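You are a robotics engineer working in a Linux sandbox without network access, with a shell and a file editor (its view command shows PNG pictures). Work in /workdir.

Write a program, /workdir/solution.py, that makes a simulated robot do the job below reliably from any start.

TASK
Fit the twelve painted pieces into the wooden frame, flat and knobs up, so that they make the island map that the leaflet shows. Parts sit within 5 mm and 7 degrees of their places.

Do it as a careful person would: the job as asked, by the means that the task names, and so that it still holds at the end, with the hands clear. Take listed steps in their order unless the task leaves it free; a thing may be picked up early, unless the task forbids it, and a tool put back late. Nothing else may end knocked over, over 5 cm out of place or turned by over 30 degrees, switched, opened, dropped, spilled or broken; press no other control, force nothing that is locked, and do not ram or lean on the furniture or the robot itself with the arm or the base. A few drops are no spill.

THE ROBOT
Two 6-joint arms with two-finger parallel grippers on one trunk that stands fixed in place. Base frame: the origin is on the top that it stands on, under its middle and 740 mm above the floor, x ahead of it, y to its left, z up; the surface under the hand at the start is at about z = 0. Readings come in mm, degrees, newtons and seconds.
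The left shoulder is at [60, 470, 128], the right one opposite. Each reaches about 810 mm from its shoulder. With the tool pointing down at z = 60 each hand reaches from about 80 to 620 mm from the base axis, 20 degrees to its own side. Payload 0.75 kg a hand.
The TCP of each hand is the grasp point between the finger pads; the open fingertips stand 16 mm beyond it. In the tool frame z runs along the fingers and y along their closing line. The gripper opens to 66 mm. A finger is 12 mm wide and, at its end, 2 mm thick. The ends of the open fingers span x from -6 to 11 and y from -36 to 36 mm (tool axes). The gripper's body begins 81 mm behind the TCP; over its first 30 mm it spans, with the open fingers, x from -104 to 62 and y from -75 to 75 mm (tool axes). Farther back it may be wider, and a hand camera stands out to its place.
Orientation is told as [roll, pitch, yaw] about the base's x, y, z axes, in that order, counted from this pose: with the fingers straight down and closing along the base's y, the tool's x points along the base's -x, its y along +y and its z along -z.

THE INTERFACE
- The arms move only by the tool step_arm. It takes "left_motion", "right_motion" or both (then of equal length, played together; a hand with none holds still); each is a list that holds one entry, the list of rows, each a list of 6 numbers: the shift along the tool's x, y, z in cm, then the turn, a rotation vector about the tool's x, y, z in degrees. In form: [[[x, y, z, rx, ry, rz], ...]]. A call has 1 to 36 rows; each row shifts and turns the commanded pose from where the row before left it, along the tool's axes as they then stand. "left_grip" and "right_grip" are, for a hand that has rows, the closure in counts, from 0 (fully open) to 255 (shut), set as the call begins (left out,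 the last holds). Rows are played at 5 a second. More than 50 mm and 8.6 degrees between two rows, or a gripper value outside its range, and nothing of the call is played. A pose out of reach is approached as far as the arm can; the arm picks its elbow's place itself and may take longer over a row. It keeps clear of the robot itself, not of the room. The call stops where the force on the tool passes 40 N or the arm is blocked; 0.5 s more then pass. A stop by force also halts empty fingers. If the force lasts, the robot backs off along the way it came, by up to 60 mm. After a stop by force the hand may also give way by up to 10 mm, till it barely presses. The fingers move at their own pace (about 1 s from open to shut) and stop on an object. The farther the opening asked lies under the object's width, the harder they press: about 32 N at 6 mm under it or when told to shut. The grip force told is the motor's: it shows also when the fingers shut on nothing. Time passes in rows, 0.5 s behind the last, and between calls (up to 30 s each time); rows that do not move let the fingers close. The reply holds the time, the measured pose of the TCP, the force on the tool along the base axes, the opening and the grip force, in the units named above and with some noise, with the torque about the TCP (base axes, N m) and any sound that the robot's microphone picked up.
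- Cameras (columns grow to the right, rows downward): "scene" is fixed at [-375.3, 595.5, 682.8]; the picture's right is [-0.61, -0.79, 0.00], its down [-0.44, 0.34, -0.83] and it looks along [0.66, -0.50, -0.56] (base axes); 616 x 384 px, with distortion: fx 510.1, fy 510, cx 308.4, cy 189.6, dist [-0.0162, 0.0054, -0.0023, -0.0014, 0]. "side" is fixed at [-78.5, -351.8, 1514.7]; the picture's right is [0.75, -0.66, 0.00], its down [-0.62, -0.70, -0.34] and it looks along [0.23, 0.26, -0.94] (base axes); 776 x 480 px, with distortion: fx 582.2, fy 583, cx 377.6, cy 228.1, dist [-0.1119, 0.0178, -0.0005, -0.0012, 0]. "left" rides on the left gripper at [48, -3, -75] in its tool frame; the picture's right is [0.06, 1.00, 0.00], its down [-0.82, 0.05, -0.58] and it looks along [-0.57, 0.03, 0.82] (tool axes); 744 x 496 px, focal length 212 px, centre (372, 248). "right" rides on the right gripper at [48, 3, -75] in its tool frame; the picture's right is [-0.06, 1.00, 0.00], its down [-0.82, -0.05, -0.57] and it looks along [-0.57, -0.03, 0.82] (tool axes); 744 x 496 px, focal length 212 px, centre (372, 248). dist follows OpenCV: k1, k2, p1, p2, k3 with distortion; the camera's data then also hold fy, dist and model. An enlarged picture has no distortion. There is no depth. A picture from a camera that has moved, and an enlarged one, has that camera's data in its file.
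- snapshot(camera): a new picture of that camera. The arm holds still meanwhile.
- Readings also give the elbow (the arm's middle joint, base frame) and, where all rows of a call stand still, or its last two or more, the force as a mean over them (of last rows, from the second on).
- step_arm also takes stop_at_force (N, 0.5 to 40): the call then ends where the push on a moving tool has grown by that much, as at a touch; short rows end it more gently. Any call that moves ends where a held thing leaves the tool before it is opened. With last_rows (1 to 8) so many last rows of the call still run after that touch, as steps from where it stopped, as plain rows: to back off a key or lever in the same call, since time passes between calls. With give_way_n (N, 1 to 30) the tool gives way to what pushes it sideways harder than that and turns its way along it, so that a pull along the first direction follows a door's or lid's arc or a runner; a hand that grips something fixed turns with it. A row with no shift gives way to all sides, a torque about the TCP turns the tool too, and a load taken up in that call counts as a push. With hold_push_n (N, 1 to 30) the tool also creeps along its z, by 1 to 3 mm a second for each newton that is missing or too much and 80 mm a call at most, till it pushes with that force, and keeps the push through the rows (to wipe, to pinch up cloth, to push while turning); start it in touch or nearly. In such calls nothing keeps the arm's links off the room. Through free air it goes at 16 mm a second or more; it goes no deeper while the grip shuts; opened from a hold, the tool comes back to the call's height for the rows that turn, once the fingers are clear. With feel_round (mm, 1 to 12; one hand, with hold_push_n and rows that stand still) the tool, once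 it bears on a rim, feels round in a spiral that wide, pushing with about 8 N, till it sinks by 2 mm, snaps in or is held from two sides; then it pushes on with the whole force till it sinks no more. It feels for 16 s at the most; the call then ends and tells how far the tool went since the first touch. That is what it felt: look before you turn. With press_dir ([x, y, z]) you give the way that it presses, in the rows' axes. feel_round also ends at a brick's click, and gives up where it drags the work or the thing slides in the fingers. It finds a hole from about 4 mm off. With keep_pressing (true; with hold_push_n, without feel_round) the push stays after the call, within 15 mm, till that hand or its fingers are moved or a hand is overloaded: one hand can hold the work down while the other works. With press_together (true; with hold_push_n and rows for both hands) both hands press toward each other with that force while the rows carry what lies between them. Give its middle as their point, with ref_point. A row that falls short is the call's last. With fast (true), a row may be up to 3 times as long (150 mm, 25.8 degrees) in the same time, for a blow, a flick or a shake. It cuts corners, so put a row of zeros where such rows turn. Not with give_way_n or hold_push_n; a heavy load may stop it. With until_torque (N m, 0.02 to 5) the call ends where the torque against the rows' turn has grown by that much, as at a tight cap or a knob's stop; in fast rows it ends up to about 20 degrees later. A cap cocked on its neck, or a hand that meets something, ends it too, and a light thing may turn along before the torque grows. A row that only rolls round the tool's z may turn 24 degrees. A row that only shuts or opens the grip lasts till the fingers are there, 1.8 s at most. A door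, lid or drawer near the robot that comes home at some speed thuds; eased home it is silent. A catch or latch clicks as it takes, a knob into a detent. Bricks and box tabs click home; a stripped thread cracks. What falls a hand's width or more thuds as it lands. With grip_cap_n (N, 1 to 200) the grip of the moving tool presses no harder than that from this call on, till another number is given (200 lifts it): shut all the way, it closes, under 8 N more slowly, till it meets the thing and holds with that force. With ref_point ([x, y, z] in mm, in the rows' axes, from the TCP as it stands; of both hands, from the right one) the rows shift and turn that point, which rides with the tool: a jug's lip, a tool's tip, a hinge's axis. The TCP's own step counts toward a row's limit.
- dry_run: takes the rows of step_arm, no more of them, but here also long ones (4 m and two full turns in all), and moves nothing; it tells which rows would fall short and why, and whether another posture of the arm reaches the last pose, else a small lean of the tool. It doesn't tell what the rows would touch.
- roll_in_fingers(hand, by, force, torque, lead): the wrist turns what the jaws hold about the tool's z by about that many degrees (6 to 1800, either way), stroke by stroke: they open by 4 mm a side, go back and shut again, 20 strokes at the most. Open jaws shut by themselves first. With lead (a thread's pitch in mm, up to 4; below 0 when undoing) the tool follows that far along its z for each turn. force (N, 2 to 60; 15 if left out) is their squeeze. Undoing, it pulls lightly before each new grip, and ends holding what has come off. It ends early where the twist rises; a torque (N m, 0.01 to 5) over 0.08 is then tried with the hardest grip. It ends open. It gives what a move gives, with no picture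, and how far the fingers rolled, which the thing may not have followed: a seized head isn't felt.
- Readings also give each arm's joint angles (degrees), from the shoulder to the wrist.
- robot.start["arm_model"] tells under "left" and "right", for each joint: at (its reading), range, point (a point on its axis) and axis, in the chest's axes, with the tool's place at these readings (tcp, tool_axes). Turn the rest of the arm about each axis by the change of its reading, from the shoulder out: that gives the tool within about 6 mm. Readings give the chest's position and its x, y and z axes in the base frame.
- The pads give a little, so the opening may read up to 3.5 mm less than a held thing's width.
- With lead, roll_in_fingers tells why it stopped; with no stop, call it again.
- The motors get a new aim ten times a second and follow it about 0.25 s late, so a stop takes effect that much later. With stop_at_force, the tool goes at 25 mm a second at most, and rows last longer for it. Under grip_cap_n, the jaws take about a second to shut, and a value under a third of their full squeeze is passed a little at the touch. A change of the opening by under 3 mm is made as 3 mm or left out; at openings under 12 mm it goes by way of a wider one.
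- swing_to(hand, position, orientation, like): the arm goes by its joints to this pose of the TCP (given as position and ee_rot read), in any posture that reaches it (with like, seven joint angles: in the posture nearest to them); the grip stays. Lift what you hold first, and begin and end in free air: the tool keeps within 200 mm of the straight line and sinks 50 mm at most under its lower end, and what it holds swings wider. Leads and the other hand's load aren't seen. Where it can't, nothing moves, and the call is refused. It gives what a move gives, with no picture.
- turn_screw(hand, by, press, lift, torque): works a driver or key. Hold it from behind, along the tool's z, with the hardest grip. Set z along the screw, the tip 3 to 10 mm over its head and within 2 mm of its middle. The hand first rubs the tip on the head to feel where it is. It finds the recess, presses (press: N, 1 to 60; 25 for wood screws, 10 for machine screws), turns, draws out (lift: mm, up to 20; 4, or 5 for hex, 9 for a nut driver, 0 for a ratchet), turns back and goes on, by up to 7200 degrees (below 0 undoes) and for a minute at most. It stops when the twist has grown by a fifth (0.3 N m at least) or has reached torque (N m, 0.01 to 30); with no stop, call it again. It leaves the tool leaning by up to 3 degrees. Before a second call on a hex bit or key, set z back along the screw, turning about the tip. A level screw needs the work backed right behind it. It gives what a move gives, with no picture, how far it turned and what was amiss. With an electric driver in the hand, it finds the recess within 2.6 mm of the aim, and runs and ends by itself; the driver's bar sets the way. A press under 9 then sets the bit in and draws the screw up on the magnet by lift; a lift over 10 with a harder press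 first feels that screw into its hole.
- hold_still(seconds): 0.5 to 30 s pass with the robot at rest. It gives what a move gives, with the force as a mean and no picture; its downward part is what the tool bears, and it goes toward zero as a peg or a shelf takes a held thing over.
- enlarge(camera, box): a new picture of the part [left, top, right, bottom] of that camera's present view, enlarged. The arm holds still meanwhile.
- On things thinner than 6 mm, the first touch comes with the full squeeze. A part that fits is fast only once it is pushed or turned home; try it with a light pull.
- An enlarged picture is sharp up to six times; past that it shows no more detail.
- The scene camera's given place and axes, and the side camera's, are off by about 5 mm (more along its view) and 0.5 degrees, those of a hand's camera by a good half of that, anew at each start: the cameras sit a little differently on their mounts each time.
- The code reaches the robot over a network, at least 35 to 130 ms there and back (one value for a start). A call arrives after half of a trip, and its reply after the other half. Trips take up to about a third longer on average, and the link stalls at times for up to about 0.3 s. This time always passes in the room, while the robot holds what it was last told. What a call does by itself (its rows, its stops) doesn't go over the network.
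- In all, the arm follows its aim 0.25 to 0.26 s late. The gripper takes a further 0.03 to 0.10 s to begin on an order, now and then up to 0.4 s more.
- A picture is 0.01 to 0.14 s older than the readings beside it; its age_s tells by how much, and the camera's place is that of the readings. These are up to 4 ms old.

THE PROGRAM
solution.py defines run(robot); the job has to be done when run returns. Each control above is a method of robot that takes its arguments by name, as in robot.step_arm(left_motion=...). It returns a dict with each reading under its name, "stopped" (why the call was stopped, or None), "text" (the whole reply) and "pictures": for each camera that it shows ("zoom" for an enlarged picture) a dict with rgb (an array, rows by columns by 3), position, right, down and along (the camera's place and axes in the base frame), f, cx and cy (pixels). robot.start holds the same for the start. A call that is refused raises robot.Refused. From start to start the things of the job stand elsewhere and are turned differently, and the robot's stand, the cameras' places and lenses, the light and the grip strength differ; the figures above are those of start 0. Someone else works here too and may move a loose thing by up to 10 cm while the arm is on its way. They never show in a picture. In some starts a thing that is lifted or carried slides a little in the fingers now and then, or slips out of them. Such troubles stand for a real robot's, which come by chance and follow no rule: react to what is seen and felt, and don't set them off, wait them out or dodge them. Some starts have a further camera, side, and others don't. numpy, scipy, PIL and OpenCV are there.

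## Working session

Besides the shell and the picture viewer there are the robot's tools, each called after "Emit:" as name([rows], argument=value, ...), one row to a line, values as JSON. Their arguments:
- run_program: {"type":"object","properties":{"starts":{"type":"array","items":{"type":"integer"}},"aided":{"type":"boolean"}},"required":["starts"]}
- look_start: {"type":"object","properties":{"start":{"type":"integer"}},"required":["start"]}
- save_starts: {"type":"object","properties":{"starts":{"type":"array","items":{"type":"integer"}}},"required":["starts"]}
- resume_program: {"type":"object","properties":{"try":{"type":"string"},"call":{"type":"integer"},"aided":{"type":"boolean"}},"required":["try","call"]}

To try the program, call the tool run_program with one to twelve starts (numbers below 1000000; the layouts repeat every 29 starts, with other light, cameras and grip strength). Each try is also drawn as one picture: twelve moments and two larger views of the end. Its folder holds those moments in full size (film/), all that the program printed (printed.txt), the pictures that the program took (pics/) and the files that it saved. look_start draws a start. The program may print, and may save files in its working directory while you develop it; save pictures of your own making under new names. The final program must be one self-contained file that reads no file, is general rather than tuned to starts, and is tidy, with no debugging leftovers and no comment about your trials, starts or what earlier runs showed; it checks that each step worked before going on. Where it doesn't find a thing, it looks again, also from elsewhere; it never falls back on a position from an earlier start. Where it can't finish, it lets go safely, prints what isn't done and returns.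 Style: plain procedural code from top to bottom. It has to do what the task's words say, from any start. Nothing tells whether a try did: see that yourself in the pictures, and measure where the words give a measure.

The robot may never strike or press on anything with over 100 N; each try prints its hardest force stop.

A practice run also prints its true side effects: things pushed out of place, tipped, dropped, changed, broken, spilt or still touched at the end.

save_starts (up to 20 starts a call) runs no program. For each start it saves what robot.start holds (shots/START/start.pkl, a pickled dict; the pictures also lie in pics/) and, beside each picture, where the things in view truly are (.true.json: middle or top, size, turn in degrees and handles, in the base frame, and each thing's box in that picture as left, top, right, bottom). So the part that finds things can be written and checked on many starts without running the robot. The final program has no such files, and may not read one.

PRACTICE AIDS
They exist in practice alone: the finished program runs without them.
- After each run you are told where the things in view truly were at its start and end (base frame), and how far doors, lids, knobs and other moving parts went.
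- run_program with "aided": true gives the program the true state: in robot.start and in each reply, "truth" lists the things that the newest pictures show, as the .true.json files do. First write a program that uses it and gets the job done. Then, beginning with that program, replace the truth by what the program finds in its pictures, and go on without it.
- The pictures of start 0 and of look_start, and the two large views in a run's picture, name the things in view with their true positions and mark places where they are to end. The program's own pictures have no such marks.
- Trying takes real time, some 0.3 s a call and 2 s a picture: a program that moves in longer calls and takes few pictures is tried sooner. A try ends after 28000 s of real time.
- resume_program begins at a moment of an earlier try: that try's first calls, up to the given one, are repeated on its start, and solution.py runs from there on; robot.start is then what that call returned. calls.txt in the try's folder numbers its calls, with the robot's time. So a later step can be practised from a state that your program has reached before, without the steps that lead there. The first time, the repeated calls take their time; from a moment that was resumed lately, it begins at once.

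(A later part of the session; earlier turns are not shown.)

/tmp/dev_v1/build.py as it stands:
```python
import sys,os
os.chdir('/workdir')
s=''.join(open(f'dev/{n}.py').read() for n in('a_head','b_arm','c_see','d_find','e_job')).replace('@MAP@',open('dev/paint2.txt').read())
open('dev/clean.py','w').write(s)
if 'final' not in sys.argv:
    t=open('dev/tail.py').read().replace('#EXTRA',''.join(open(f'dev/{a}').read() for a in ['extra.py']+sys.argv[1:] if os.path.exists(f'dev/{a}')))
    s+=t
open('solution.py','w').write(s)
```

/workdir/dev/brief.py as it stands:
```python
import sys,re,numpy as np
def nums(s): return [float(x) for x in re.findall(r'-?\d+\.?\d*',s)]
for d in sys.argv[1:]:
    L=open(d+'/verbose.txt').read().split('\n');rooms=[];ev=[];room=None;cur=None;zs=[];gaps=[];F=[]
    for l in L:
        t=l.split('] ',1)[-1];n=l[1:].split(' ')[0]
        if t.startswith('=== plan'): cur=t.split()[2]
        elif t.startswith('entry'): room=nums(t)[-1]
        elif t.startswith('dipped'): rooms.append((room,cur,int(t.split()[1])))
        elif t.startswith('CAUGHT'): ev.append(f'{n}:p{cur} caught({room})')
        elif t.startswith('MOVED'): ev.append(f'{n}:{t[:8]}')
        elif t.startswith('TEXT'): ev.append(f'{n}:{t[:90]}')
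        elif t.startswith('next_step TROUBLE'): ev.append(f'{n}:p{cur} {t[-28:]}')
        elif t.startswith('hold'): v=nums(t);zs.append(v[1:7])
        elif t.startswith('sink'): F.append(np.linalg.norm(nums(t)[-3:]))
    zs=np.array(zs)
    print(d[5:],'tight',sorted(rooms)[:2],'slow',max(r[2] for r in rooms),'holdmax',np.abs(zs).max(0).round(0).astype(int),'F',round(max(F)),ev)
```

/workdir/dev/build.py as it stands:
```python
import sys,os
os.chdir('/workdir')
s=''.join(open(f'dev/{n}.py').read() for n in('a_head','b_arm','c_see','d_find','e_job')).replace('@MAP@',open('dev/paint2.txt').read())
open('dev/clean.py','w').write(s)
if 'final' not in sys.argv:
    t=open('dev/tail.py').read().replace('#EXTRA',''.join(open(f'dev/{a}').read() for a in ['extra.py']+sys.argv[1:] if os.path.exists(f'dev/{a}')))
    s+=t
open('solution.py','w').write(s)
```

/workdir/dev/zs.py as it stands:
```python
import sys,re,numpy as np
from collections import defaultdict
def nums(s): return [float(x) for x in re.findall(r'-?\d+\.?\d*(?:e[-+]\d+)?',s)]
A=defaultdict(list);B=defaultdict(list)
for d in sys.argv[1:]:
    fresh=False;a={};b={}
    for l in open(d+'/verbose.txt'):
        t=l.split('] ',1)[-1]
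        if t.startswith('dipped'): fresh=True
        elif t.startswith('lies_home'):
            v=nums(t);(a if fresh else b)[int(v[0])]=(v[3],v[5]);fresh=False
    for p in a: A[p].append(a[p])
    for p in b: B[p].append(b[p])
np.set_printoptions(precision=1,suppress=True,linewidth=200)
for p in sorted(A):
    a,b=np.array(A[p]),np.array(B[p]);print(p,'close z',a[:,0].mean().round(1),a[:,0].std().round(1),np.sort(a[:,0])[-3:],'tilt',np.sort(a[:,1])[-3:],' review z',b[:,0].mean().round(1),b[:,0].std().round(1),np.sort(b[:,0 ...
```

Emit:
run_program(starts=[1021,1013,1012,1016])

```text
start 1021: the program ran to its end; ended at 959 s after 1007 calls; force stops 0; side effects: none; picture: runs/035_start1021/film.png
truly, at the start (base frame, mm): map piece middle [545.0, -292.0, 14.0], turned -42.0 degrees; map piece middle [98.0, 58.0, 14.0], turned 91.0 degrees; map piece middle [379.0, -340.0, 14.0], turned 132.0 degrees; map piece middle [445.0, 313.0, 14.0], turned -62.0 degrees; map piece middle [374.0, -211.0, 14.0], turned -19.0 degrees; map piece middle [197.0, 493.0, 14.0], turned 166.0 degrees; map piece middle [430.0, 204.0, 14.0], turned -98.0 degrees; map piece middle [380.0, -470.0, 14.0], turned 83.0 degrees; map piece middle [266.0, -407.0, 14.0], turned 91.0 degrees; map piece middle [262.0, 347.0, 14.0], turned 121.0 degrees; map piece middle [513.0, 470.0, 14.0], turned 126.0 degrees; map piece middle [185.0, -166.0, 14.0], turned -90.0 degrees; puzzle frame middle [357.0, -10.0, 12.0], turned -90.0 degrees; map puzzle leaflet middle [598.0, -5.0, 133.0], turned -88.0 degrees
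truly, at the end (base frame, mm): map piece middle [413.0, 71.0, 30.0], turned -90.0 degrees; map piece middle [408.0, 21.0, 30.0], turned -90.0 degrees; map piece middle [414.0, -30.0, 30.0], turned -90.0 degrees; map piece middle [409.0, -88.0, 30.0], turned -90.0 degrees; map piece middle [359.0, 72.0, 30.0], turned -90.0 degrees; map piece middle [351.0, 16.0, 30.0], turned -90.0 degrees; map piece middle [373.0, -44.0, 30.0], turned -90.0 degrees; map piece middle [352.0, -92.0, 30.0], turned -90.0 degrees; map piece middle [305.0, 66.0, 30.0], turned -90.0 degrees; map piece middle [301.0, 6.0, 30.0], turned -90.0 degrees; map piece middle [311.0, -39.0, 30.0], turned -90.0 degrees; map piece middle [299.0, -87.0, 30.0], turned -90.0 degrees; model tree middle [337.0, 788.0, 22.0], turned -90.0 degrees; model tree middle [277.0, 788.0, 22.0], turned -90.0 degrees; model tree middle [397.0, 788.0, 22.0], turned -90.0 degrees; model tree middle [457.0, 788.0, 22.0], turned -90.0 degrees
Trouble: piece 3 of row 1 is not held by its knob
All twelve pieces lie in place.

start 1013: the program ran to its end; ended at 928 s after 1023 calls; force stops 0; side effects: none; picture: runs/035_start1013/film.png
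truly, at the start (base frame, mm): map piece middle [269.0, -415.0, 14.0], turned 155.0 degrees; map piece middle [233.0, 326.0, 14.0], turned -95.0 degrees; map piece middle [363.0, -312.0, 14.0], turned -125.0 degrees; map piece middle [575.0, 353.0, 14.0], turned 42.0 degrees; map piece middle [566.0, -364.0, 14.0], turned -38.0 degrees; map piece middle [127.0, 326.0, 14.0], turned -169.0 degrees; map piece middle [195.0, 147.0, 14.0], turned 10.0 degrees; map piece middle [511.0, -472.0, 14.0], turned -140.0 degrees; map piece middle [115.0, -7.0, 14.0], turned 2.0 degrees; map piece middle [468.0, 409.0, 14.0], turned 104.0 degrees; map piece middle [361.0, 169.0, 14.0], turned 37.0 degrees; map piece middle [220.0, -332.0, 14.0], turned 85.0 degrees; puzzle frame middle [307.0, -60.0, 12.0], turned -90.0 degrees; map puzzle leaflet middle [576.0, -60.0, 133.0], turned -90.0 degrees
truly, at the end (base frame, mm): map piece middle [363.0, 21.0, 30.0], turned -90.0 degrees; map piece middle [358.0, -27.0, 30.0], turned -90.0 degrees; map piece middle [364.0, -78.0, 30.0], turned -90.0 degrees; map piece middle [358.0, -138.0, 30.0], turned -90.0 degrees; map piece middle [308.0, 23.0, 30.0], turned -90.0 degrees; map piece middle [301.0, -32.0, 30.0], turned -90.0 degrees; map piece middle [323.0, -92.0, 30.0], turned -90.0 degrees; map piece middle [301.0, -141.0, 30.0], turned -90.0 degrees; map piece middle [255.0, 16.0, 30.0], turned -90.0 degrees; map piece middle [252.0, -44.0, 30.0], turned -90.0 degrees; map piece middle [261.0, -90.0, 30.0], turned -90.0 degrees; map piece middle [249.0, -135.0, 30.0], turned -90.0 degrees; model tree middle [287.0, 738.0, 22.0], turned -90.0 degrees; model tree middle [347.0, 738.0, 22.0], turned -90.0 degrees; model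 tree middle [227.0, 738.0, 22.0], turned -90.0 degrees; model tree middle [407.0, 738.0, 22.0], turned -90.0 degrees
Trouble: piece 1 of row 2 is not held by its knob
All twelve pieces lie in place.

start 1012: the program ran to its end; ended at 773 s after 850 calls; force stops 0; side effects: none; picture: runs/035_start1012/film.png
truly, at the start (base frame, mm): map piece middle [238.0, -477.0, 14.0], turned -176.0 degrees; map piece middle [100.0, 343.0, 14.0], turned -60.0 degrees; map piece middle [21.0, -274.0, 14.0], turned -72.0 degrees; map piece middle [193.0, 157.0, 14.0], turned -4.0 degrees; map piece middle [378.0, -368.0, 14.0], turned -54.0 degrees; map piece middle [245.0, 342.0, 14.0], turned 158.0 degrees; map piece middle [231.0, 240.0, 14.0], turned 1.0 degrees; map piece middle [388.0, -504.0, 14.0], turned -6.0 degrees; map piece middle [165.0, -335.0, 14.0], turned -67.0 degrees; map piece middle [406.0, 378.0, 14.0], turned -6.0 degrees; map piece middle [64.0, 230.0, 14.0], turned -156.0 degrees; map piece middle [260.0, -289.0, 14.0], turned 155.0 degrees; map puzzle leaflet middle [430.0, 24.0, 133.0], turned -88.0 degrees; puzzle frame middle [207.0, -60.0, 12.0], turned -90.0 degrees
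truly, at the end (base frame, mm): map piece middle [263.0, 21.0, 30.0], turned -90.0 degrees; map piece middle [258.0, -28.0, 30.0], turned -90.0 degrees; map piece middle [264.0, -79.0, 30.0], turned -90.0 degrees; map piece middle [258.0, -139.0, 30.0], turned -90.0 degrees; map piece middle [208.0, 22.0, 30.0], turned -90.0 degrees; map piece middle [201.0, -33.0, 30.0], turned -90.0 degrees; map piece middle [223.0, -93.0, 30.0], turned -90.0 degrees; map piece middle [202.0, -141.0, 30.0], turned -90.0 degrees; map piece middle [155.0, 16.0, 30.0], turned -90.0 degrees; map piece middle [151.0, -45.0, 30.0], turned -90.0 degrees; map piece middle [160.0, -90.0, 30.0], turned -90.0 degrees; map piece middle [149.0, -136.0, 30.0], turned -90.0 degrees; model tree middle [307.0, 738.0, 22.0], turned -90.0 degrees; model tree middle [247.0, 738.0, 22.0], turned -90.0 degrees; model tree middle [187.0, 738.0, 22.0], turned -90.0 degrees; model tree middle [127.0, 738.0, 22.0], turned -90.0 degrees
All twelve pieces lie in place.

start 1016: the program ran to its end; ended at 872 s after 926 calls; force stops 0; side effects: none; picture: runs/035_start1016/film.png
truly, at the start (base frame, mm): map piece middle [474.0, -321.0, 14.0], turned -34.0 degrees; map piece middle [472.0, 253.0, 14.0], turned 128.0 degrees; map piece middle [198.0, -264.0, 14.0], turned -73.0 degrees; map piece middle [373.0, 151.0, 14.0], turned 24.0 degrees; map piece middle [247.0, -430.0, 14.0], turned 18.0 degrees; map piece middle [239.0, 267.0, 14.0], turned -66.0 degrees; map piece middle [149.0, 31.0, 14.0], turned 7.0 degrees; map piece middle [469.0, -573.0, 14.0], turned 64.0 degrees; map piece middle [366.0, -328.0, 14.0], turned 12.0 degrees; map piece middle [388.0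, 371.0, 14.0], turned 56.0 degrees; map piece middle [601.0, 365.0, 14.0], turned -175.0 degrees; map piece middle [439.0, -419.0, 14.0], turned 164.0 degrees; puzzle frame middle [357.0, -60.0, 12.0], turned -90.0 degrees; map puzzle leaflet middle [602.0, -55.0, 133.0], turned -93.0 degrees
truly, at the end (base frame, mm): map piece middle [413.0, 22.0, 30.0], turned -90.0 degrees; map piece middle [408.0, -26.0, 30.0], turned -90.0 degrees; map piece middle [414.0, -77.0, 30.0], turned -90.0 degrees; map piece middle [409.0, -137.0, 30.0], turned -90.0 degrees; map piece middle [358.0, 24.0, 30.0], turned -90.0 degrees; map piece middle [352.0, -31.0, 30.0], turned -90.0 degrees; map piece middle [374.0, -91.0, 30.0], turned -90.0 degrees; map piece middle [352.0, -140.0, 30.0], turned -90.0 degrees; map piece middle [307.0, 18.0, 30.0], turned -90.0 degrees; map piece middle [301.0, -42.0, 30.0], turned -90.0 degrees; map piece middle [311.0, -90.0, 30.0], turned -90.0 degrees; map piece middle [299.0, -136.0, 30.0], turned -90.0 degrees; model tree middle [337.0, 738.0, 22.0], turned -90.0 degrees; model tree middle [277.0, 738.0, 22.0], turned -90.0 degrees; model tree middle [397.0, 738.0, 22.0], turned -90.0 degrees; model tree middle [457.0, 738.0, 22.0], turned -90.0 degrees
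All twelve pieces lie in place.
```

```bash
cd /workdir && python3 dev/brief.py runs/035_* | cut -c1-220; for s in 1021 1013; do grep -n -B12 -A12 "ATTEMPT FAILED" runs/035_start$s/verbose.txt | cut -c1-170; echo; done; python3 dev/zs.py runs/035_*
```

```text
035_start1012 tight [(0.59, '10', 47), (1.25, '8', 14)] slow 47 holdmax [1 0 1 1 1 1] F 9 []
035_start1013 tight [(0.92, '8', 15), (1.09, '10', 14)] slow 30 holdmax [3 0 4 1 3 2] F 12 ['455:p4 ow 2 is not held by its knob']
035_start1016 tight [(1.02, '8', 41), (1.46, '10', 15)] slow 41 holdmax [1 0 3 2 2 1] F 15 ['198:MOVED 1 ']
035_start1021 tight [(1.03, '10', 15), (1.13, '6', 43)] slow 43 holdmax [2 0 2 2 2 1] F 10 ['304:p2 ow 1 is not held by its knob']
171-[286 176s] tray [355.02  -9.68   0.12 -89.97   0.06]
172-[286 176s]   fit_piece 1 (array([403.89,  23.6 ,  16.02, -90.14,   0.29]), 582, 0.97)
173-[286 176s] lies_home 1 True [-1.19  0.47 -0.04 -0.17  0.26] packed [-1.2  0.9]
174-[286 176s] seats [(0, [-0.6, 0.2, 0.1]), (1, [-1.2, 0.4, -0.2])]
175-[289 178s] === plan 2 right (140, 12) bend 57 None
176-[294 180s]   fit_piece 2 (array([ 375.06, -342.65,   -0.36,  132.71,    0.04]), 139, 0.93)
177-[294 180s] fit_loose 2 [ 375.06 -342.65   -0.36  132.71    0.04]
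178-[294 180s] paint marks 249 150
179-[296 181s] settle True 1 1.0 [ 0.04 -0.8   0.    0.14 -0.01  0.13] 1.21
180-[299 181s] sink 3 -0.29 [-1.0, -1.1, 2.9]
181-[304 182s] pick TROUBLE piece 3 of row 1 is not held by its knob
182-[304 182s] next_step TROUBLE piece 3 of row 1 is not held by its knob
183:[304 182s] ATTEMPT FAILED
184-[311 185s] match_frame 0.79 [357.  -9.   0. -90.   0.]
185-[311 185s] sight_frame (array([355.52, -10.28,  -0.24, -89.95,   0.04]), 1348, 0.87) [0.19 0.11 0.33 0.22 0.11 0.07]
186-[317 188s] cands 3
187-[318 189s]   fit_piece 4 (array([ 371.96, -208.24,    0.07,  -18.87,    0.04]), 144, 1.0)
188-[318 189s] fit_loose 4 [ 371.96 -208.24    0.07  -18.87    0.04]
189-[319 190s]   fit_piece 2 (array([ 294.07, -319.27,    0.02,  131.39,    0.03]), 319, 0.98)
190-[319 190s] fit_loose 2 [ 294.07 -319.27    0.02  131.39    0.03]
191-[326 192s] tray [355.21  -9.79  -0.11 -89.93   0.05]
192-[326 192s]   fit_piece 0 (array([411.54,  73.39,  16.7 , -89.96,   0.16]), 280, 0.93)
193-[326 192s] lies_home 0 True [-0.47  0.04  0.71 -0.03  0.14] packed [-0.9  0.9]
194-[326 192s] seats [(0, [-0.5, 0.2, -0.0]), (1, [-1.2, 0.4, -0.2])]
195-[329 193s] tray [355.26  -9.83  -0.12 -89.92   0.08]

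258-[435 223s] tray [303.55 -59.1    1.23 -90.17   0.4 ]
259-[435 223s]   fit_piece 3 (array([ 356.51, -140.36,   16.93,  -90.38,    0.65]), 427, 0.98)
260-[435 223s] lies_home 3 True [ 0.8   0.96 -0.94 -0.21  0.41] packed [0.9 0.9]
261-[435 223s] seats [(0, [1.2, 0.7, 0.6]), (1, [-0.3, 0.4, -0.1]), (2, [-0.4, 0.9, 0.0]), (3, [0.7, 0.9, -0.3])]
262-[436 224s] === plan 4 right (180, 12) bend 59 None
263-[442 226s]   fit_piece 4 (array([ 562.9 , -360.44,    3.22,  -38.31,    0.36]), 174, 0.98)
264-[442 226s] fit_loose 4 [ 562.9  -360.44    3.22  -38.31    0.36]
265-[442 226s] paint marks 255 178
266-[446 227s] settle True 3 1.0 [ 0.1  -0.4   0.   -0.06 -0.14 -0.22] -0.01
267-[450 228s] sink 4 0.22 [2.9, -0.3, 2.8]
268-[455 229s] pick TROUBLE piece 1 of row 2 is not held by its knob
269-[455 229s] next_step TROUBLE piece 1 of row 2 is not held by its knob
270:[455 229s] ATTEMPT FAILED
271-[462 232s] match_frame 0.72 [303. -60.   0. -90.   0.]
272-[462 232s] sight_frame (array([303.97, -60.3 ,  -0.16, -90.05,   0.05]), 1454, 0.89) [0.22 0.09 0.3  0.22 0.1  0.07]
273-[468 234s] cands 0
274-[468 243s]   fit_piece 4 (array([ 496.74, -344.4 ,   11.47,  -91.39,   52.21]), 35, 0.09)
275-[468 243s] fit_fallen 4 9 (array([ 496.74, -344.4 ,   11.47,  -91.39,   52.21]), 35, 0.09)
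276-[469 247s]   fit_piece 4 (array([ 471.01, -359.23,    2.3 ,  -38.3 ,    1.21]), 262, 0.96)
277-[469 247s] fit_fallen 4 1 (array([ 471.01, -359.23,    2.3 ,  -38.3 ,    1.21]), 262, 0.96)
278-[476 250s] tray [304.07 -59.06  -0.63 -90.3    0.75]
279-[476 250s]   fit_piece 0 (array([360.62,  23.56,  16.7 , -89.63,   0.38]), 256, 0.99)
280-[476 250s] lies_home 0 True [-0.07 -0.16  1.83  0.67  1.04] packed [-0.9  0.9]
281-[476 250s] seats [(0, [-0.1, 0.4, 0.5]), (1, [-0.9, 0.2, 0.1]), (2, [-0.7, 0.8, 0.2]), (3, [0.5, 0.5, -0.1])]
282-[479 252s] tray [303.76 -59.56  -0.02 -90.08   0.18]

0 close z 0.1 0.5 [-0.1  0.5  0.6] tilt [0.4 0.4 0.7]  review z 0.9 0.3 [0.7 0.7 1.  1.3] tilt [0.4 0.5 0.5]
1 close z 0.2 0.2 [0.1 0.3 0.5] tilt [0.2 0.3 0.5]  review z 0.3 0.2 [0.  0.1 0.4 0.6] tilt [0.1 0.2 0.5]
2 close z -0.4 0.4 [-0.3 -0.3  0. ] tilt [0.2 0.3 0.8]  review z 0.3 0.1 [0.3 0.3 0.4 0.4] tilt [0.3 0.3 0.4]
3 close z -0.4 0.3 [-0.3 -0.2 -0. ] tilt [0.2 0.4 0.5]  review z 0.3 0.1 [0.2 0.2 0.3 0.4] tilt [0.3 0.3 0.6]
4 close z -0.3 0.3 [-0.4  0.   0. ] tilt [0.2 0.5 0.5]  review z 0.4 0.1 [0.3 0.3 0.4 0.6] tilt [0.4 0.5 0.7]
5 close z 0.0 0.1 [-0.  -0.   0.2] tilt [0.2 0.3 0.5]  review z 0.2 0.2 [0.1 0.1 0.2 0.5] tilt [0.2 0.2 0.6]
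6 close z 0.1 0.2 [-0.   0.2  0.4] tilt [0.2 0.2 0.3]  review z 0.4 0.1 [0.2 0.2 0.4 0.6] tilt [0.3 0.4 0.6]
7 close z 0.1 0.1 [-0.   0.1  0.2] tilt [0.6 0.9 1. ]  review z 0.1 0.1 [-0.   0.1  0.2  0.2] tilt [0.5 1.  1.3]
8 close z 0.3 0.4 [0.1 0.2 0.9] tilt [0.4 0.5 0.5]  review z 0.4 0.1 [0.3 0.4 0.4 0.5] tilt [0.3 0.3 0.8]
9 close z 0.2 0.1 [0.2 0.2 0.4] tilt [0.2 0.6 0.8]  review z 0.3 0.0 [0.2 0.3 0.3 0.4] tilt [0.3 0.4 0.6]
10 close z 0.0 0.2 [-0.   0.1  0.2] tilt [0.2 0.2 0.3]  review z 0.3 0.1 [0.1 0.3 0.4 0.5] tilt [0.3 0.6 0.6]
11 close z 0.3 0.1 [0.4 0.4 0.4] tilt [0.6 0.6 0.8]  review z 0.2 0.1 [0.1 0.2 0.2 0.3] tilt [0.5 0.6 1. ]
```

```bash
cd /workdir && python3 dev/build.py final && cp solution.py dev/final_v2.py && wc -l solution.py && awk 'length>100' solution.py; grep -n "open(\|pickle\|truth\|log(\|print(" solution.py; python3 - <<'E'
import ast,re
s=open('/workdir/solution.py').read();t=ast.parse(s)
names=[n.name for n in t.body if isinstance(n,(ast.FunctionDef,ast.ClassDef))]
for n in t.body:
    if isinstance(n,ast.Assign):
        names+=[x.id for tg in n.targets for x in ast.walk(tg) if isinstance(x,ast.Name)]
    if isinstance(n,(ast.Import,ast.ImportFrom)): names+=[a.asname or a.name for a in n.names]
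used={x.id for x in ast.walk(t) if isinstance(x,ast.Name) and isinstance(x.ctx,ast.Load)}
print('unused',[n for n in names if n not in used])
for f in ast.walk(t):
    if isinstance(f,ast.FunctionDef):
        u={x.id for x in ast.walk(f) if isinstance(x,ast.Name) and isinstance(x.ctx,ast.Load)}
        st={x.id for x in ast.walk(f) if isinstance(x,ast.Name) and isinstance(x.ctx,ast.Store)}|{a.arg for a in f.args.args}
        if st-u-{'_'}: print(f.name,st-u-{'_'})
E
md5sum solution.py
```

```text
1533 solution.py
21:# The leaflet's map, one letter to CELL mm, and each letter's colour as log(R/G) and log(B/G)
736:    red, green, blue = np.moveaxis(np.log(colours + 0.04), -1, 0)
1514:        print(f"Trouble: {trouble}")
1531:        print("All twelve pieces lie in place.")
1533:        print("Not fitted: " + ", ".join(undone) if undone else "The last check was not made.")
unused ['run']
04df38c769b10ef52b42501acaf007ff  solution.py
```

Emit:
run_program(starts=[2001,2002,2003,2004,2005,2006,2007,2008,2009,2010,2011,2012])

```text
start 2001: the program ran to its end; ended at 868 s after 971 calls; force stops 0; side effects: none; picture: runs/036_start2001/film.png
truly, at the start (base frame, mm): map piece middle [378.0, -249.0, 14.0], turned 56.0 degrees; map piece middle [212.0, 127.0, 14.0], turned -134.0 degrees; map piece middle [212.0, -441.0, 14.0], turned -15.0 degrees; map piece middle [389.0, 131.0, 14.0], turned 35.0 degrees; map piece middle [374.0, -400.0, 14.0], turned -146.0 degrees; map piece middle [200.0, 339.0, 14.0], turned 96.0 degrees; map piece middle [505.0, 340.0, 14.0], turned 92.0 degrees; map piece middle [391.0, -522.0, 14.0], turned -152.0 degrees; map piece middle [126.0, -212.0, 14.0], turned 90.0 degrees; map piece middle [153.0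, 248.0, 14.0], turned -76.0 degrees; map piece middle [398.0, 288.0, 14.0], turned -24.0 degrees; map piece middle [170.0, -320.0, 14.0], turned -142.0 degrees; puzzle frame middle [307.0, -60.0, 12.0], turned -90.0 degrees; map puzzle leaflet middle [564.0, -54.0, 133.0], turned -94.0 degrees
truly, at the end (base frame, mm): map piece middle [363.0, 22.0, 30.0], turned -90.0 degrees; map piece middle [358.0, -27.0, 30.0], turned -90.0 degrees; map piece middle [364.0, -78.0, 30.0], turned -90.0 degrees; map piece middle [359.0, -138.0, 30.0], turned -90.0 degrees; map piece middle [308.0, 23.0, 30.0], turned -90.0 degrees; map piece middle [301.0, -32.0, 30.0], turned -90.0 degrees; map piece middle [323.0, -91.0, 30.0], turned -90.0 degrees; map piece middle [302.0, -141.0, 30.0], turned -90.0 degrees; map piece middle [257.0, 17.0, 30.0], turned -90.0 degrees; map piece middle [251.0, -43.0, 30.0], turned -90.0 degrees; map piece middle [261.0, -91.0, 30.0], turned -90.0 degrees; map piece middle [250.0, -137.0, 30.0], turned -90.0 degrees; model lighthouse middle [377.0, 800.0, 29.0], turned -90.0 degrees; puzzle frame middle [308.0, -60.0, 12.0], turned -90.0 degrees
Trouble: piece 2 of row 3 is not held by its knob
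All twelve pieces lie in place.

start 2002: the program ran to its end; ended at 916 s after 945 calls; force stops 0; side effects: none; picture: runs/036_start2002/film.png
truly, at the start (base frame, mm): map piece middle [474.0, -321.0, 14.0], turned -34.0 degrees; map piece middle [472.0, 253.0, 14.0], turned 128.0 degrees; map piece middle [198.0, -264.0, 14.0], turned -73.0 degrees; map piece middle [373.0, 151.0, 14.0], turned 24.0 degrees; map piece middle [247.0, -430.0, 14.0], turned 18.0 degrees; map piece middle [239.0, 267.0, 14.0], turned -66.0 degrees; map piece middle [149.0, 31.0, 14.0], turned 7.0 degrees; map piece middle [469.0, -573.0, 14.0], turned 64.0 degrees; map piece middle [366.0, -328.0, 14.0], turned 12.0 degrees; map piece middle [388.0, 371.0, 14.0], turned 56.0 degrees; map piece middle [601.0, 365.0, 14.0], turned -175.0 degrees; map piece middle [439.0, -419.0, 14.0], turned 164.0 degrees; puzzle frame middle [357.0, -60.0, 12.0], turned -90.0 degrees; map puzzle leaflet middle [602.0, -55.0, 133.0], turned -93.0 degrees
truly, at the end (base frame, mm): map piece middle [413.0, 21.0, 30.0], turned -90.0 degrees; map piece middle [408.0, -27.0, 30.0], turned -90.0 degrees; map piece middle [414.0, -78.0, 30.0], turned -90.0 degrees; map piece middle [409.0, -138.0, 30.0], turned -90.0 degrees; map piece middle [358.0, 23.0, 30.0], turned -90.0 degrees; map piece middle [351.0, -32.0, 30.0], turned -90.0 degrees; map piece middle [373.0, -92.0, 30.0], turned -90.0 degrees; map piece middle [352.0, -141.0, 30.0], turned -90.0 degrees; map piece middle [306.0, 17.0, 30.0], turned -90.0 degrees; map piece middle [301.0, -44.0, 30.0], turned -90.0 degrees; map piece middle [311.0, -91.0, 30.0], turned -90.0 degrees; map piece middle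 [300.0, -137.0, 30.0], turned -90.0 degrees; model tree middle [337.0, 738.0, 22.0], turned -90.0 degrees; model tree middle [277.0, 738.0, 22.0], turned -90.0 degrees; model tree middle [397.0, 738.0, 22.0], turned -90.0 degrees; model tree middle [457.0, 738.0, 22.0], turned -90.0 degrees
All twelve pieces lie in place.

start 2003: the program ran to its end; ended at 870 s after 959 calls; force stops 0; side effects: none; picture: runs/036_start2003/film.png
truly, at the start (base frame, mm): map piece middle [411.0, -218.0, 14.0], turned -87.0 degrees; map piece middle [336.0, 299.0, 14.0], turned 146.0 degrees; map piece middle [390.0, -402.0, 14.0], turned -154.0 degrees; map piece middle [382.0, 202.0, 14.0], turned -8.0 degrees; map piece middle [232.0, -498.0, 14.0], turned 124.0 degrees; map piece middle [433.0, 500.0, 14.0], turned -42.0 degrees; map piece middle [153.0, 142.0, 14.0], turned 100.0 degrees; map piece middle [254.0, -285.0, 14.0], turned 0.0 degrees; map piece middle [84.0, -166.0, 14.0], turned -91.0 degrees; map piece middle [308.0, 411.0, 14.0], turned 144.0 degrees; map piece middle [485.0, 303.0, 14.0], turned -92.0 degrees; map piece middle [449.0, -506.0, 14.0], turned 107.0 degrees; puzzle frame middle [307.0, -10.0, 12.0], turned -90.0 degrees; map puzzle leaflet middle [579.0, -42.0, 133.0], turned -89.0 degrees
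truly, at the end (base frame, mm): map piece middle [363.0, 71.0, 30.0], turned -90.0 degrees; map piece middle [358.0, 22.0, 30.0], turned -90.0 degrees; map piece middle [364.0, -29.0, 30.0], turned -90.0 degrees; map piece middle [358.0, -88.0, 30.0], turned -90.0 degrees; map piece middle [307.0, 73.0, 30.0], turned -90.0 degrees; map piece middle [301.0, 18.0, 30.0], turned -90.0 degrees; map piece middle [323.0, -44.0, 30.0], turned -90.0 degrees; map piece middle [302.0, -92.0, 30.0], turned -90.0 degrees; map piece middle [256.0, 66.0, 30.0], turned -90.0 degrees; map piece middle [251.0, 4.0, 30.0], turned -90.0 degrees; map piece middle [260.0, -41.0, 30.0], turned -90.0 degrees; map piece middle [249.0, -87.0, 30.0], turned -90.0 degrees; model tree middle [287.0, 788.0, 22.0], turned -90.0 degrees; model tree middle [347.0, 788.0, 22.0], turned -90.0 degrees; model tree middle [227.0, 788.0, 22.0], turned -90.0 degrees; model tree middle [407.0, 788.0, 22.0], turned -90.0 degrees
All twelve pieces lie in place.

start 2004: the program ran to its end; ended at 823 s after 924 calls; force stops 0; side effects: none; picture: runs/036_start2004/film.png
truly, at the start (base frame, mm): map piece middle [366.0, -344.0, 14.0], turned 84.0 degrees; map piece middle [271.0, 204.0, 14.0], turned -118.0 degrees; map piece middle [248.0, -319.0, 14.0], turned -133.0 degrees; map piece middle [424.0, 126.0, 14.0], turned -105.0 degrees; map piece middle [495.0, -369.0, 14.0], turned 16.0 degrees; map piece middle [183.0, 344.0, 14.0], turned -32.0 degrees; map piece middle [162.0, -10.0, 14.0], turned -2.0 degrees; map piece middle [474.0, -502.0, 14.0], turned 165.0 degrees; map piece middle [406.0, -242.0, 14.0], turned 77.0 degrees; map piece middle [523.0,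 408.0, 14.0], turned -91.0 degrees; map piece middle [417.0, 262.0, 14.0], turned -41.0 degrees; map piece middle [350.0, -534.0, 14.0], turned 91.0 degrees; puzzle frame middle [357.0, -60.0, 12.0], turned -90.0 degrees; map puzzle leaflet middle [584.0, -50.0, 133.0], turned -90.0 degrees
truly, at the end (base frame, mm): map piece middle [413.0, 21.0, 30.0], turned -90.0 degrees; map piece middle [408.0, -27.0, 30.0], turned -90.0 degrees; map piece middle [414.0, -78.0, 30.0], turned -90.0 degrees; map piece middle [408.0, -138.0, 30.0], turned -90.0 degrees; map piece middle [358.0, 23.0, 30.0], turned -90.0 degrees; map piece middle [351.0, -33.0, 30.0], turned -90.0 degrees; map piece middle [373.0, -93.0, 30.0], turned -90.0 degrees; map piece middle [352.0, -142.0, 30.0], turned -90.0 degrees; map piece middle [306.0, 16.0, 30.0], turned -90.0 degrees; map piece middle [301.0, -45.0, 30.0], turned -90.0 degrees; map piece middle [310.0, -90.0, 30.0], turned -90.0 degrees; map piece middle [299.0, -137.0, 30.0], turned -90.0 degrees; model tree middle [337.0, 738.0, 22.0], turned -90.0 degrees; model tree middle [277.0, 738.0, 22.0], turned -90.0 degrees; model tree middle [397.0, 738.0, 22.0], turned -90.0 degrees; model tree middle [457.0, 738.0, 22.0], turned -90.0 degrees
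All twelve pieces lie in place.

start 2005: the program ran to its end; ended at 924 s after 915 calls; force stops 0; side effects: none; picture: runs/036_start2005/film.png
truly, at the start (base frame, mm): map piece middle [513.0, -474.0, 14.0], turned -130.0 degrees; map piece middle [163.0, 310.0, 14.0], turned -173.0 degrees; map piece middle [237.0, -474.0, 14.0], turned 44.0 degrees; map piece middle [441.0, 240.0, 14.0], turned -160.0 degrees; map piece middle [80.0, -195.0, 14.0], turned 71.0 degrees; map piece middle [254.0, 474.0, 14.0], turned -166.0 degrees; map piece middle [211.0, 200.0, 14.0], turned -17.0 degrees; map piece middle [457.0, -289.0, 14.0], turned -102.0 degrees; map piece middle [176.0, -147.0, 14.0], turned 7.0 degrees; map piece middle [628.0, 344.0, 14.0], turned 178.0 degrees; map piece middle [363.0, 423.0, 14.0], turned -149.0 degrees; map piece middle [313.0, -223.0, 14.0], turned 176.0 degrees; puzzle frame middle [357.0, -10.0, 12.0], turned -90.0 degrees; map puzzle leaflet middle [623.0, 4.0, 133.0], turned -92.0 degrees
truly, at the end (base frame, mm): map piece middle [413.0, 71.0, 30.0], turned -90.0 degrees; map piece middle [408.0, 22.0, 30.0], turned -90.0 degrees; map piece middle [414.0, -29.0, 30.0], turned -90.0 degrees; map piece middle [408.0, -88.0, 30.0], turned -90.0 degrees; map piece middle [358.0, 72.0, 30.0], turned -90.0 degrees; map piece middle [351.0, 18.0, 30.0], turned -90.0 degrees; map piece middle [373.0, -43.0, 30.0], turned -90.0 degrees; map piece middle [351.0, -92.0, 30.0], turned -90.0 degrees; map piece middle [305.0, 66.0, 30.0], turned -90.0 degrees; map piece middle [301.0, 4.0, 30.0], turned -90.0 degrees; map piece middle [310.0, -41.0, 30.0], turned -90.0 degrees; map piece middle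 [299.0, -87.0, 30.0], turned -90.0 degrees; model tree middle [337.0, 788.0, 22.0], turned -90.0 degrees; model tree middle [277.0, 788.0, 22.0], turned -90.0 degrees; model tree middle [397.0, 788.0, 22.0], turned -90.0 degrees; model tree middle [457.0, 788.0, 22.0], turned -90.0 degrees
All twelve pieces lie in place.

start 2006: the program ran to its end; ended at 770 s after 859 calls; force stops 0; side effects: none; picture: runs/036_start2006/film.png
truly, at the start (base frame, mm): map piece middle [300.0, -210.0, 14.0], turned 110.0 degrees; map piece middle [107.0, 254.0, 14.0], turned 76.0 degrees; map piece middle [59.0, -314.0, 14.0], turned -81.0 degrees; map piece middle [311.0, 203.0, 14.0], turned -1.0 degrees; map piece middle [157.0, -237.0, 14.0], turned -86.0 degrees; map piece middle [241.0, 376.0, 14.0], turned -136.0 degrees; map piece middle [209.0, 249.0, 14.0], turned -81.0 degrees; map piece middle [448.0, -478.0, 14.0], turned -126.0 degrees; map piece middle [94.0, 74.0, 14.0], turned 74.0 degrees; map piece middle [433.0, 431.0, 14.0], turned -145.0 degrees; map piece middle [483.0, 298.0, 14.0], turned -91.0 degrees; map piece middle [328.0, -336.0, 14.0], turned -130.0 degrees; puzzle frame middle [257.0, -10.0, 12.0], turned -90.0 degrees; map puzzle leaflet middle [507.0, -39.0, 133.0], turned -85.0 degrees
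truly, at the end (base frame, mm): map piece middle [313.0, 71.0, 30.0], turned -90.0 degrees; map piece middle [308.0, 22.0, 30.0], turned -90.0 degrees; map piece middle [314.0, -29.0, 30.0], turned -90.0 degrees; map piece middle [308.0, -88.0, 30.0], turned -90.0 degrees; map piece middle [258.0, 73.0, 30.0], turned -90.0 degrees; map piece middle [251.0, 16.0, 30.0], turned -90.0 degrees; map piece middle [273.0, -43.0, 30.0], turned -90.0 degrees; map piece middle [252.0, -91.0, 30.0], turned -90.0 degrees; map piece middle [205.0, 66.0, 30.0], turned -90.0 degrees; map piece middle [201.0, 6.0, 30.0], turned -90.0 degrees; map piece middle [212.0, -41.0, 30.0], turned -90.0 degrees; map piece middle [199.0, -87.0, 30.0], turned -90.0 degrees; model tree middle [297.0, 788.0, 22.0], turned -90.0 degrees; model tree middle [357.0, 788.0, 22.0], turned -90.0 degrees; model tree middle [237.0, 788.0, 22.0], turned -90.0 degrees; model tree middle [177.0, 788.0, 22.0], turned -90.0 degrees
All twelve pieces lie in place.

start 2007: the program ran to its end; ended at 870 s after 925 calls; force stops 0; side effects: none; picture: runs/036_start2007/film.png
truly, at the start (base frame, mm): map piece middle [545.0, -292.0, 14.0], turned -42.0 degrees; map piece middle [98.0, 58.0, 14.0], turned 91.0 degrees; map piece middle [379.0, -340.0, 14.0], turned 132.0 degrees; map piece middle [445.0, 313.0, 14.0], turned -62.0 degrees; map piece middle [374.0, -211.0, 14.0], turned -19.0 degrees; map piece middle [197.0, 493.0, 14.0], turned 166.0 degrees; map piece middle [430.0, 204.0, 14.0], turned -98.0 degrees; map piece middle [380.0, -470.0, 14.0], turned 83.0 degrees; map piece middle [266.0, -407.0, 14.0], turned 91.0 degrees; map piece middle [262.0, 347.0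, 14.0], turned 121.0 degrees; map piece middle [513.0, 470.0, 14.0], turned 126.0 degrees; map piece middle [185.0, -166.0, 14.0], turned -90.0 degrees; puzzle frame middle [357.0, -10.0, 12.0], turned -90.0 degrees; map puzzle leaflet middle [598.0, -5.0, 133.0], turned -88.0 degrees
truly, at the end (base frame, mm): map piece middle [413.0, 71.0, 30.0], turned -90.0 degrees; map piece middle [408.0, 22.0, 30.0], turned -90.0 degrees; map piece middle [414.0, -30.0, 30.0], turned -90.0 degrees; map piece middle [408.0, -89.0, 30.0], turned -90.0 degrees; map piece middle [358.0, 72.0, 30.0], turned -90.0 degrees; map piece middle [351.0, 17.0, 30.0], turned -90.0 degrees; map piece middle [373.0, -44.0, 30.0], turned -90.0 degrees; map piece middle [351.0, -92.0, 30.0], turned -90.0 degrees; map piece middle [306.0, 66.0, 30.0], turned -90.0 degrees; map piece middle [301.0, 5.0, 30.0], turned -90.0 degrees; map piece middle [310.0, -42.0, 30.0], turned -90.0 degrees; map piece middle [299.0, -87.0, 30.0], turned -90.0 degrees; model tree middle [337.0, 788.0, 22.0], turned -90.0 degrees; model tree middle [277.0, 788.0, 22.0], turned -90.0 degrees; model tree middle [397.0, 788.0, 22.0], turned -90.0 degrees; model tree middle [457.0, 788.0, 22.0], turned -90.0 degrees
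All twelve pieces lie in place.

start 2008: the program ran to its end; ended at 980 s after 991 calls; force stops 0; side effects: none; picture: runs/036_start2008/film.png
truly, at the start (base frame, mm): map piece middle [163.0, -333.0, 14.0], turned -167.0 degrees; map piece middle [169.0, 88.0, 14.0], turned -10.0 degrees; map piece middle [272.0, -376.0, 14.0], turned -50.0 degrees; map piece middle [380.0, 145.0, 14.0], turned -11.0 degrees; map piece middle [151.0, -146.0, 14.0], turned 98.0 degrees; map piece middle [432.0, 241.0, 14.0], turned 178.0 degrees; map piece middle [175.0, -50.0, 14.0], turned -75.0 degrees; map piece middle [362.0, -463.0, 14.0], turned -5.0 degrees; map piece middle [341.0, -267.0, 14.0], turned -151.0 degrees; map piece middle [335.0, 322.0, 14.0], turned 12.0 degrees; map piece middle [594.0, 355.0, 14.0], turned -105.0 degrees; map piece middle [611.0, -355.0, 14.0], turned -136.0 degrees; puzzle frame middle [357.0, -60.0, 12.0], turned -90.0 degrees; map puzzle leaflet middle [621.0, -54.0, 133.0], turned -93.0 degrees
truly, at the end (base frame, mm): map piece middle [413.0, 21.0, 30.0], turned -90.0 degrees; map piece middle [408.0, -27.0, 30.0], turned -90.0 degrees; map piece middle [414.0, -78.0, 30.0], turned -90.0 degrees; map piece middle [409.0, -138.0, 30.0], turned -90.0 degrees; map piece middle [358.0, 23.0, 30.0], turned -90.0 degrees; map piece middle [351.0, -32.0, 30.0], turned -90.0 degrees; map piece middle [373.0, -91.0, 30.0], turned -90.0 degrees; map piece middle [352.0, -142.0, 30.0], turned -90.0 degrees; map piece middle [306.0, 17.0, 30.0], turned -90.0 degrees; map piece middle [301.0, -44.0, 30.0], turned -90.0 degrees; map piece middle [311.0, -90.0, 30.0], turned -90.0 degrees; map piece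 middle [299.0, -137.0, 30.0], turned -90.0 degrees; model tree middle [277.0, 738.0, 22.0], turned -90.0 degrees; model tree middle [337.0, 738.0, 22.0], turned -90.0 degrees; model tree middle [397.0, 738.0, 22.0], turned -90.0 degrees; model tree middle [457.0, 738.0, 22.0], turned -90.0 degrees
All twelve pieces lie in place.

start 2009: the program ran to its end; ended at 853 s after 943 calls; force stops 0; side effects: none; picture: runs/036_start2009/film.png
truly, at the start (base frame, mm): map piece middle [393.0, -431.0, 14.0], turned 123.0 degrees; map piece middle [208.0, 373.0, 14.0], turned -161.0 degrees; map piece middle [224.0, -408.0, 14.0], turned -80.0 degrees; map piece middle [341.0, 197.0, 14.0], turned 3.0 degrees; map piece middle [470.0, -311.0, 14.0], turned -48.0 degrees; map piece middle [319.0, 401.0, 14.0], turned -1.0 degrees; map piece middle [202.0, 189.0, 14.0], turned 154.0 degrees; map piece middle [528.0, -441.0, 14.0], turned -85.0 degrees; map piece middle [175.0, -290.0, 14.0], turned 69.0 degrees; map piece middle [532.0, 452.0, 14.0], turned 67.0 degrees; map piece middle [524.0, 303.0, 14.0], turned -122.0 degrees; map piece middle [282.0, -215.0, 14.0], turned 140.0 degrees; puzzle frame middle [357.0, -10.0, 12.0], turned -90.0 degrees; map puzzle leaflet middle [602.0, -36.0, 133.0], turned -84.0 degrees
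truly, at the end (base frame, mm): map piece middle [413.0, 71.0, 30.0], turned -90.0 degrees; map piece middle [408.0, 21.0, 30.0], turned -90.0 degrees; map piece middle [414.0, -30.0, 30.0], turned -90.0 degrees; map piece middle [408.0, -89.0, 30.0], turned -90.0 degrees; map piece middle [359.0, 72.0, 30.0], turned -90.0 degrees; map piece middle [351.0, 16.0, 30.0], turned -90.0 degrees; map piece middle [373.0, -44.0, 30.0], turned -90.0 degrees; map piece middle [352.0, -92.0, 30.0], turned -90.0 degrees; map piece middle [306.0, 66.0, 30.0], turned -90.0 degrees; map piece middle [301.0, 5.0, 30.0], turned -90.0 degrees; map piece middle [311.0, -41.0, 30.0], turned -90.0 degrees; map piece middle [299.0, -87.0, 30.0], turned -90.0 degrees; model tree middle [337.0, 788.0, 22.0], turned -90.0 degrees; model tree middle [277.0, 788.0, 22.0], turned -90.0 degrees; model tree middle [397.0, 788.0, 22.0], turned -90.0 degrees; model tree middle [457.0, 788.0, 22.0], turned -90.0 degrees
All twelve pieces lie in place.

start 2010: the program ran to its end; ended at 932 s after 967 calls; force stops 0; side effects: none; picture: runs/036_start2010/film.png
truly, at the start (base frame, mm): map piece middle [382.0, -395.0, 14.0], turned -51.0 degrees; map piece middle [113.0, 270.0, 14.0], turned -154.0 degrees; map piece middle [101.0, -341.0, 14.0], turned 104.0 degrees; map piece middle [456.0, 181.0, 14.0], turned -155.0 degrees; map piece middle [118.0, -128.0, 14.0], turned -60.0 degrees; map piece middle [379.0, 405.0, 14.0], turned -152.0 degrees; map piece middle [247.0, 170.0, 14.0], turned -28.0 degrees; map piece middle [521.0, -476.0, 14.0], turned 77.0 degrees; map piece middle [332.0, -278.0, 14.0], turned 166.0 degrees; map piece middle [544.0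, 385.0, 14.0], turned -116.0 degrees; map piece middle [371.0, 299.0, 14.0], turned -99.0 degrees; map piece middle [238.0, -414.0, 14.0], turned -61.0 degrees; puzzle frame middle [357.0, -60.0, 12.0], turned -90.0 degrees; map puzzle leaflet middle [601.0, -95.0, 133.0], turned -95.0 degrees
truly, at the end (base frame, mm): map piece middle [414.0, 24.0, 30.0], turned -90.0 degrees; map piece middle [409.0, -25.0, 30.0], turned -90.0 degrees; map piece middle [415.0, -77.0, 30.0], turned -90.0 degrees; map piece middle [410.0, -135.0, 30.0], turned -90.0 degrees; map piece middle [359.0, 25.0, 30.0], turned -90.0 degrees; map piece middle [352.0, -30.0, 30.0], turned -90.0 degrees; map piece middle [374.0, -90.0, 30.0], turned -90.0 degrees; map piece middle [354.0, -139.0, 30.0], turned -90.0 degrees; map piece middle [307.0, 18.0, 30.0], turned -90.0 degrees; map piece middle [303.0, -42.0, 30.0], turned -90.0 degrees; map piece middle [312.0, -88.0, 30.0], turned -90.0 degrees; map piece middle [301.0, -135.0, 30.0], turned -90.0 degrees; model tree middle [337.0, 738.0, 22.0], turned -90.0 degrees; model tree middle [277.0, 738.0, 22.0], turned -90.0 degrees; model tree middle [397.0, 738.0, 22.0], turned -90.0 degrees; model tree middle [457.0, 738.0, 22.0], turned -90.0 degrees
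All twelve pieces lie in place.

start 2011: the program ran to its end; ended at 962 s after 1018 calls; force stops 0; side effects: none; picture: runs/036_start2011/film.png
truly, at the start (base frame, mm): map piece middle [462.0, -201.0, 14.0], turned -47.0 degrees; map piece middle [79.0, 266.0, 14.0], turned -7.0 degrees; map piece middle [357.0, -326.0, 14.0], turned -119.0 degrees; map piece middle [597.0, 275.0, 14.0], turned -25.0 degrees; map piece middle [190.0, -206.0, 14.0], turned -92.0 degrees; map piece middle [414.0, 235.0, 14.0], turned 16.0 degrees; map piece middle [147.0, 96.0, 14.0], turned 115.0 degrees; map piece middle [517.0, -314.0, 14.0], turned 27.0 degrees; map piece middle [363.0, -219.0, 14.0], turned -87.0 degrees; map piece middle [490.0, 337.0, 14.0], turned 49.0 degrees; map piece middle [341.0, 347.0, 14.0], turned 170.0 degrees; map piece middle [484.0, -405.0, 14.0], turned -166.0 degrees; puzzle frame middle [357.0, -10.0, 12.0], turned -90.0 degrees; map puzzle leaflet middle [622.0, -31.0, 133.0], turned -89.0 degrees
truly, at the end (base frame, mm): map piece middle [413.0, 71.0, 30.0], turned -90.0 degrees; map piece middle [408.0, 23.0, 30.0], turned -90.0 degrees; map piece middle [414.0, -29.0, 30.0], turned -90.0 degrees; map piece middle [408.0, -86.0, 30.0], turned -90.0 degrees; map piece middle [357.0, 73.0, 30.0], turned -90.0 degrees; map piece middle [351.0, 18.0, 30.0], turned -90.0 degrees; map piece middle [372.0, -42.0, 30.0], turned -90.0 degrees; map piece middle [352.0, -91.0, 30.0], turned -90.0 degrees; map piece middle [305.0, 66.0, 30.0], turned -90.0 degrees; map piece middle [301.0, 6.0, 30.0], turned -90.0 degrees; map piece middle [311.0, -40.0, 30.0], turned -91.0 degrees; map piece middle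 [299.0, -87.0, 30.0], turned -90.0 degrees; model tree middle [277.0, 788.0, 22.0], turned -90.0 degrees; model tree middle [337.0, 788.0, 22.0], turned -90.0 degrees; model tree middle [397.0, 788.0, 22.0], turned -90.0 degrees; model tree middle [457.0, 788.0, 22.0], turned -90.0 degrees
All twelve pieces lie in place.

start 2012: the program ran to its end; ended at 811 s after 900 calls; force stops 0; side effects: none; picture: runs/036_start2012/film.png
truly, at the start (base frame, mm): map piece middle [365.0, -297.0, 14.0], turned -36.0 degrees; map piece middle [251.0, 210.0, 14.0], turned -79.0 degrees; map piece middle [301.0, -533.0, 14.0], turned 64.0 degrees; map piece middle [279.0, 358.0, 14.0], turned 155.0 degrees; map piece middle [496.0, -351.0, 14.0], turned -54.0 degrees; map piece middle [110.0, 336.0, 14.0], turned 117.0 degrees; map piece middle [395.0, 285.0, 14.0], turned -60.0 degrees; map piece middle [401.0, -511.0, 14.0], turned -139.0 degrees; map piece middle [225.0, -318.0, 14.0], turned -98.0 degrees; map piece middle [133.0, 92.0, 14.0], turned 65.0 degrees; map piece middle [351.0, 172.0, 14.0], turned 80.0 degrees; map piece middle [137.0, -312.0, 14.0], turned -170.0 degrees; puzzle frame middle [307.0, -60.0, 12.0], turned -90.0 degrees; map puzzle leaflet middle [569.0, -63.0, 133.0], turned -89.0 degrees
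truly, at the end (base frame, mm): map piece middle [363.0, 21.0, 30.0], turned -90.0 degrees; map piece middle [358.0, -27.0, 30.0], turned -90.0 degrees; map piece middle [364.0, -78.0, 30.0], turned -90.0 degrees; map piece middle [359.0, -137.0, 30.0], turned -90.0 degrees; map piece middle [308.0, 23.0, 30.0], turned -90.0 degrees; map piece middle [301.0, -32.0, 30.0], turned -90.0 degrees; map piece middle [323.0, -91.0, 30.0], turned -90.0 degrees; map piece middle [302.0, -140.0, 30.0], turned -90.0 degrees; map piece middle [255.0, 17.0, 30.0], turned -90.0 degrees; map piece middle [252.0, -44.0, 30.0], turned -90.0 degrees; map piece middle [261.0, -90.0, 30.0], turned -90.0 degrees; map piece middle [249.0, -136.0, 30.0], turned -90.0 degrees; model tree middle [347.0, 738.0, 22.0], turned -90.0 degrees; model tree middle [287.0, 738.0, 22.0], turned -90.0 degrees; model tree middle [407.0, 738.0, 22.0], turned -90.0 degrees; model tree middle [227.0, 738.0, 22.0], turned -90.0 degrees
All twelve pieces lie in place.
```

```bash
cd /workdir && cat dev/fpics.py; cat runs/036_start2001/printed.txt; head -5 runs/036_start2001/calls.txt | cut -c1-250; grep -n "255" runs/036_start2001/calls.txt | grep -i grip | cut -c1-160 | head -30
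```

```text
import sys,glob,os,cv2,numpy as np
sys.path.insert(0,'/workdir/dev')
from show import *
d=sys.argv[1];calls=[l.split() for l in open(d+'/calls.txt') if l[0].isdigit()]
shots=[int(c[0]) for c in calls if c[3] in('snapshot','enlarge')]
files=sorted((f for f in glob.glob(d+'/pics/*.png') if not os.path.basename(f).startswith('000_')),key=lambda f:int(os.path.basename(f).split('_')[0]))
print(len(shots),len(files));m=dict(zip(shots,files));ims=[]
for n in map(int,sys.argv[2:]):
    n=min(k for k in m if k>=n);im=cv2.imread(m[n])[...,::-1].copy();print(n,m[n])
    cv2.putText(im,str(n),(5,20),0,.6,(255,255,255),2);ims.append(im)
save('a.png',tile(ims,2))
Trouble: piece 2 of row 3 is not held by its knob
All twelve pieces lie in place.
1 1.4 s swing_to
2 2.2 s swing_to
3 2.2 s dry_run
4 4.0 s step_arm
5 4.1 s dry_run
```

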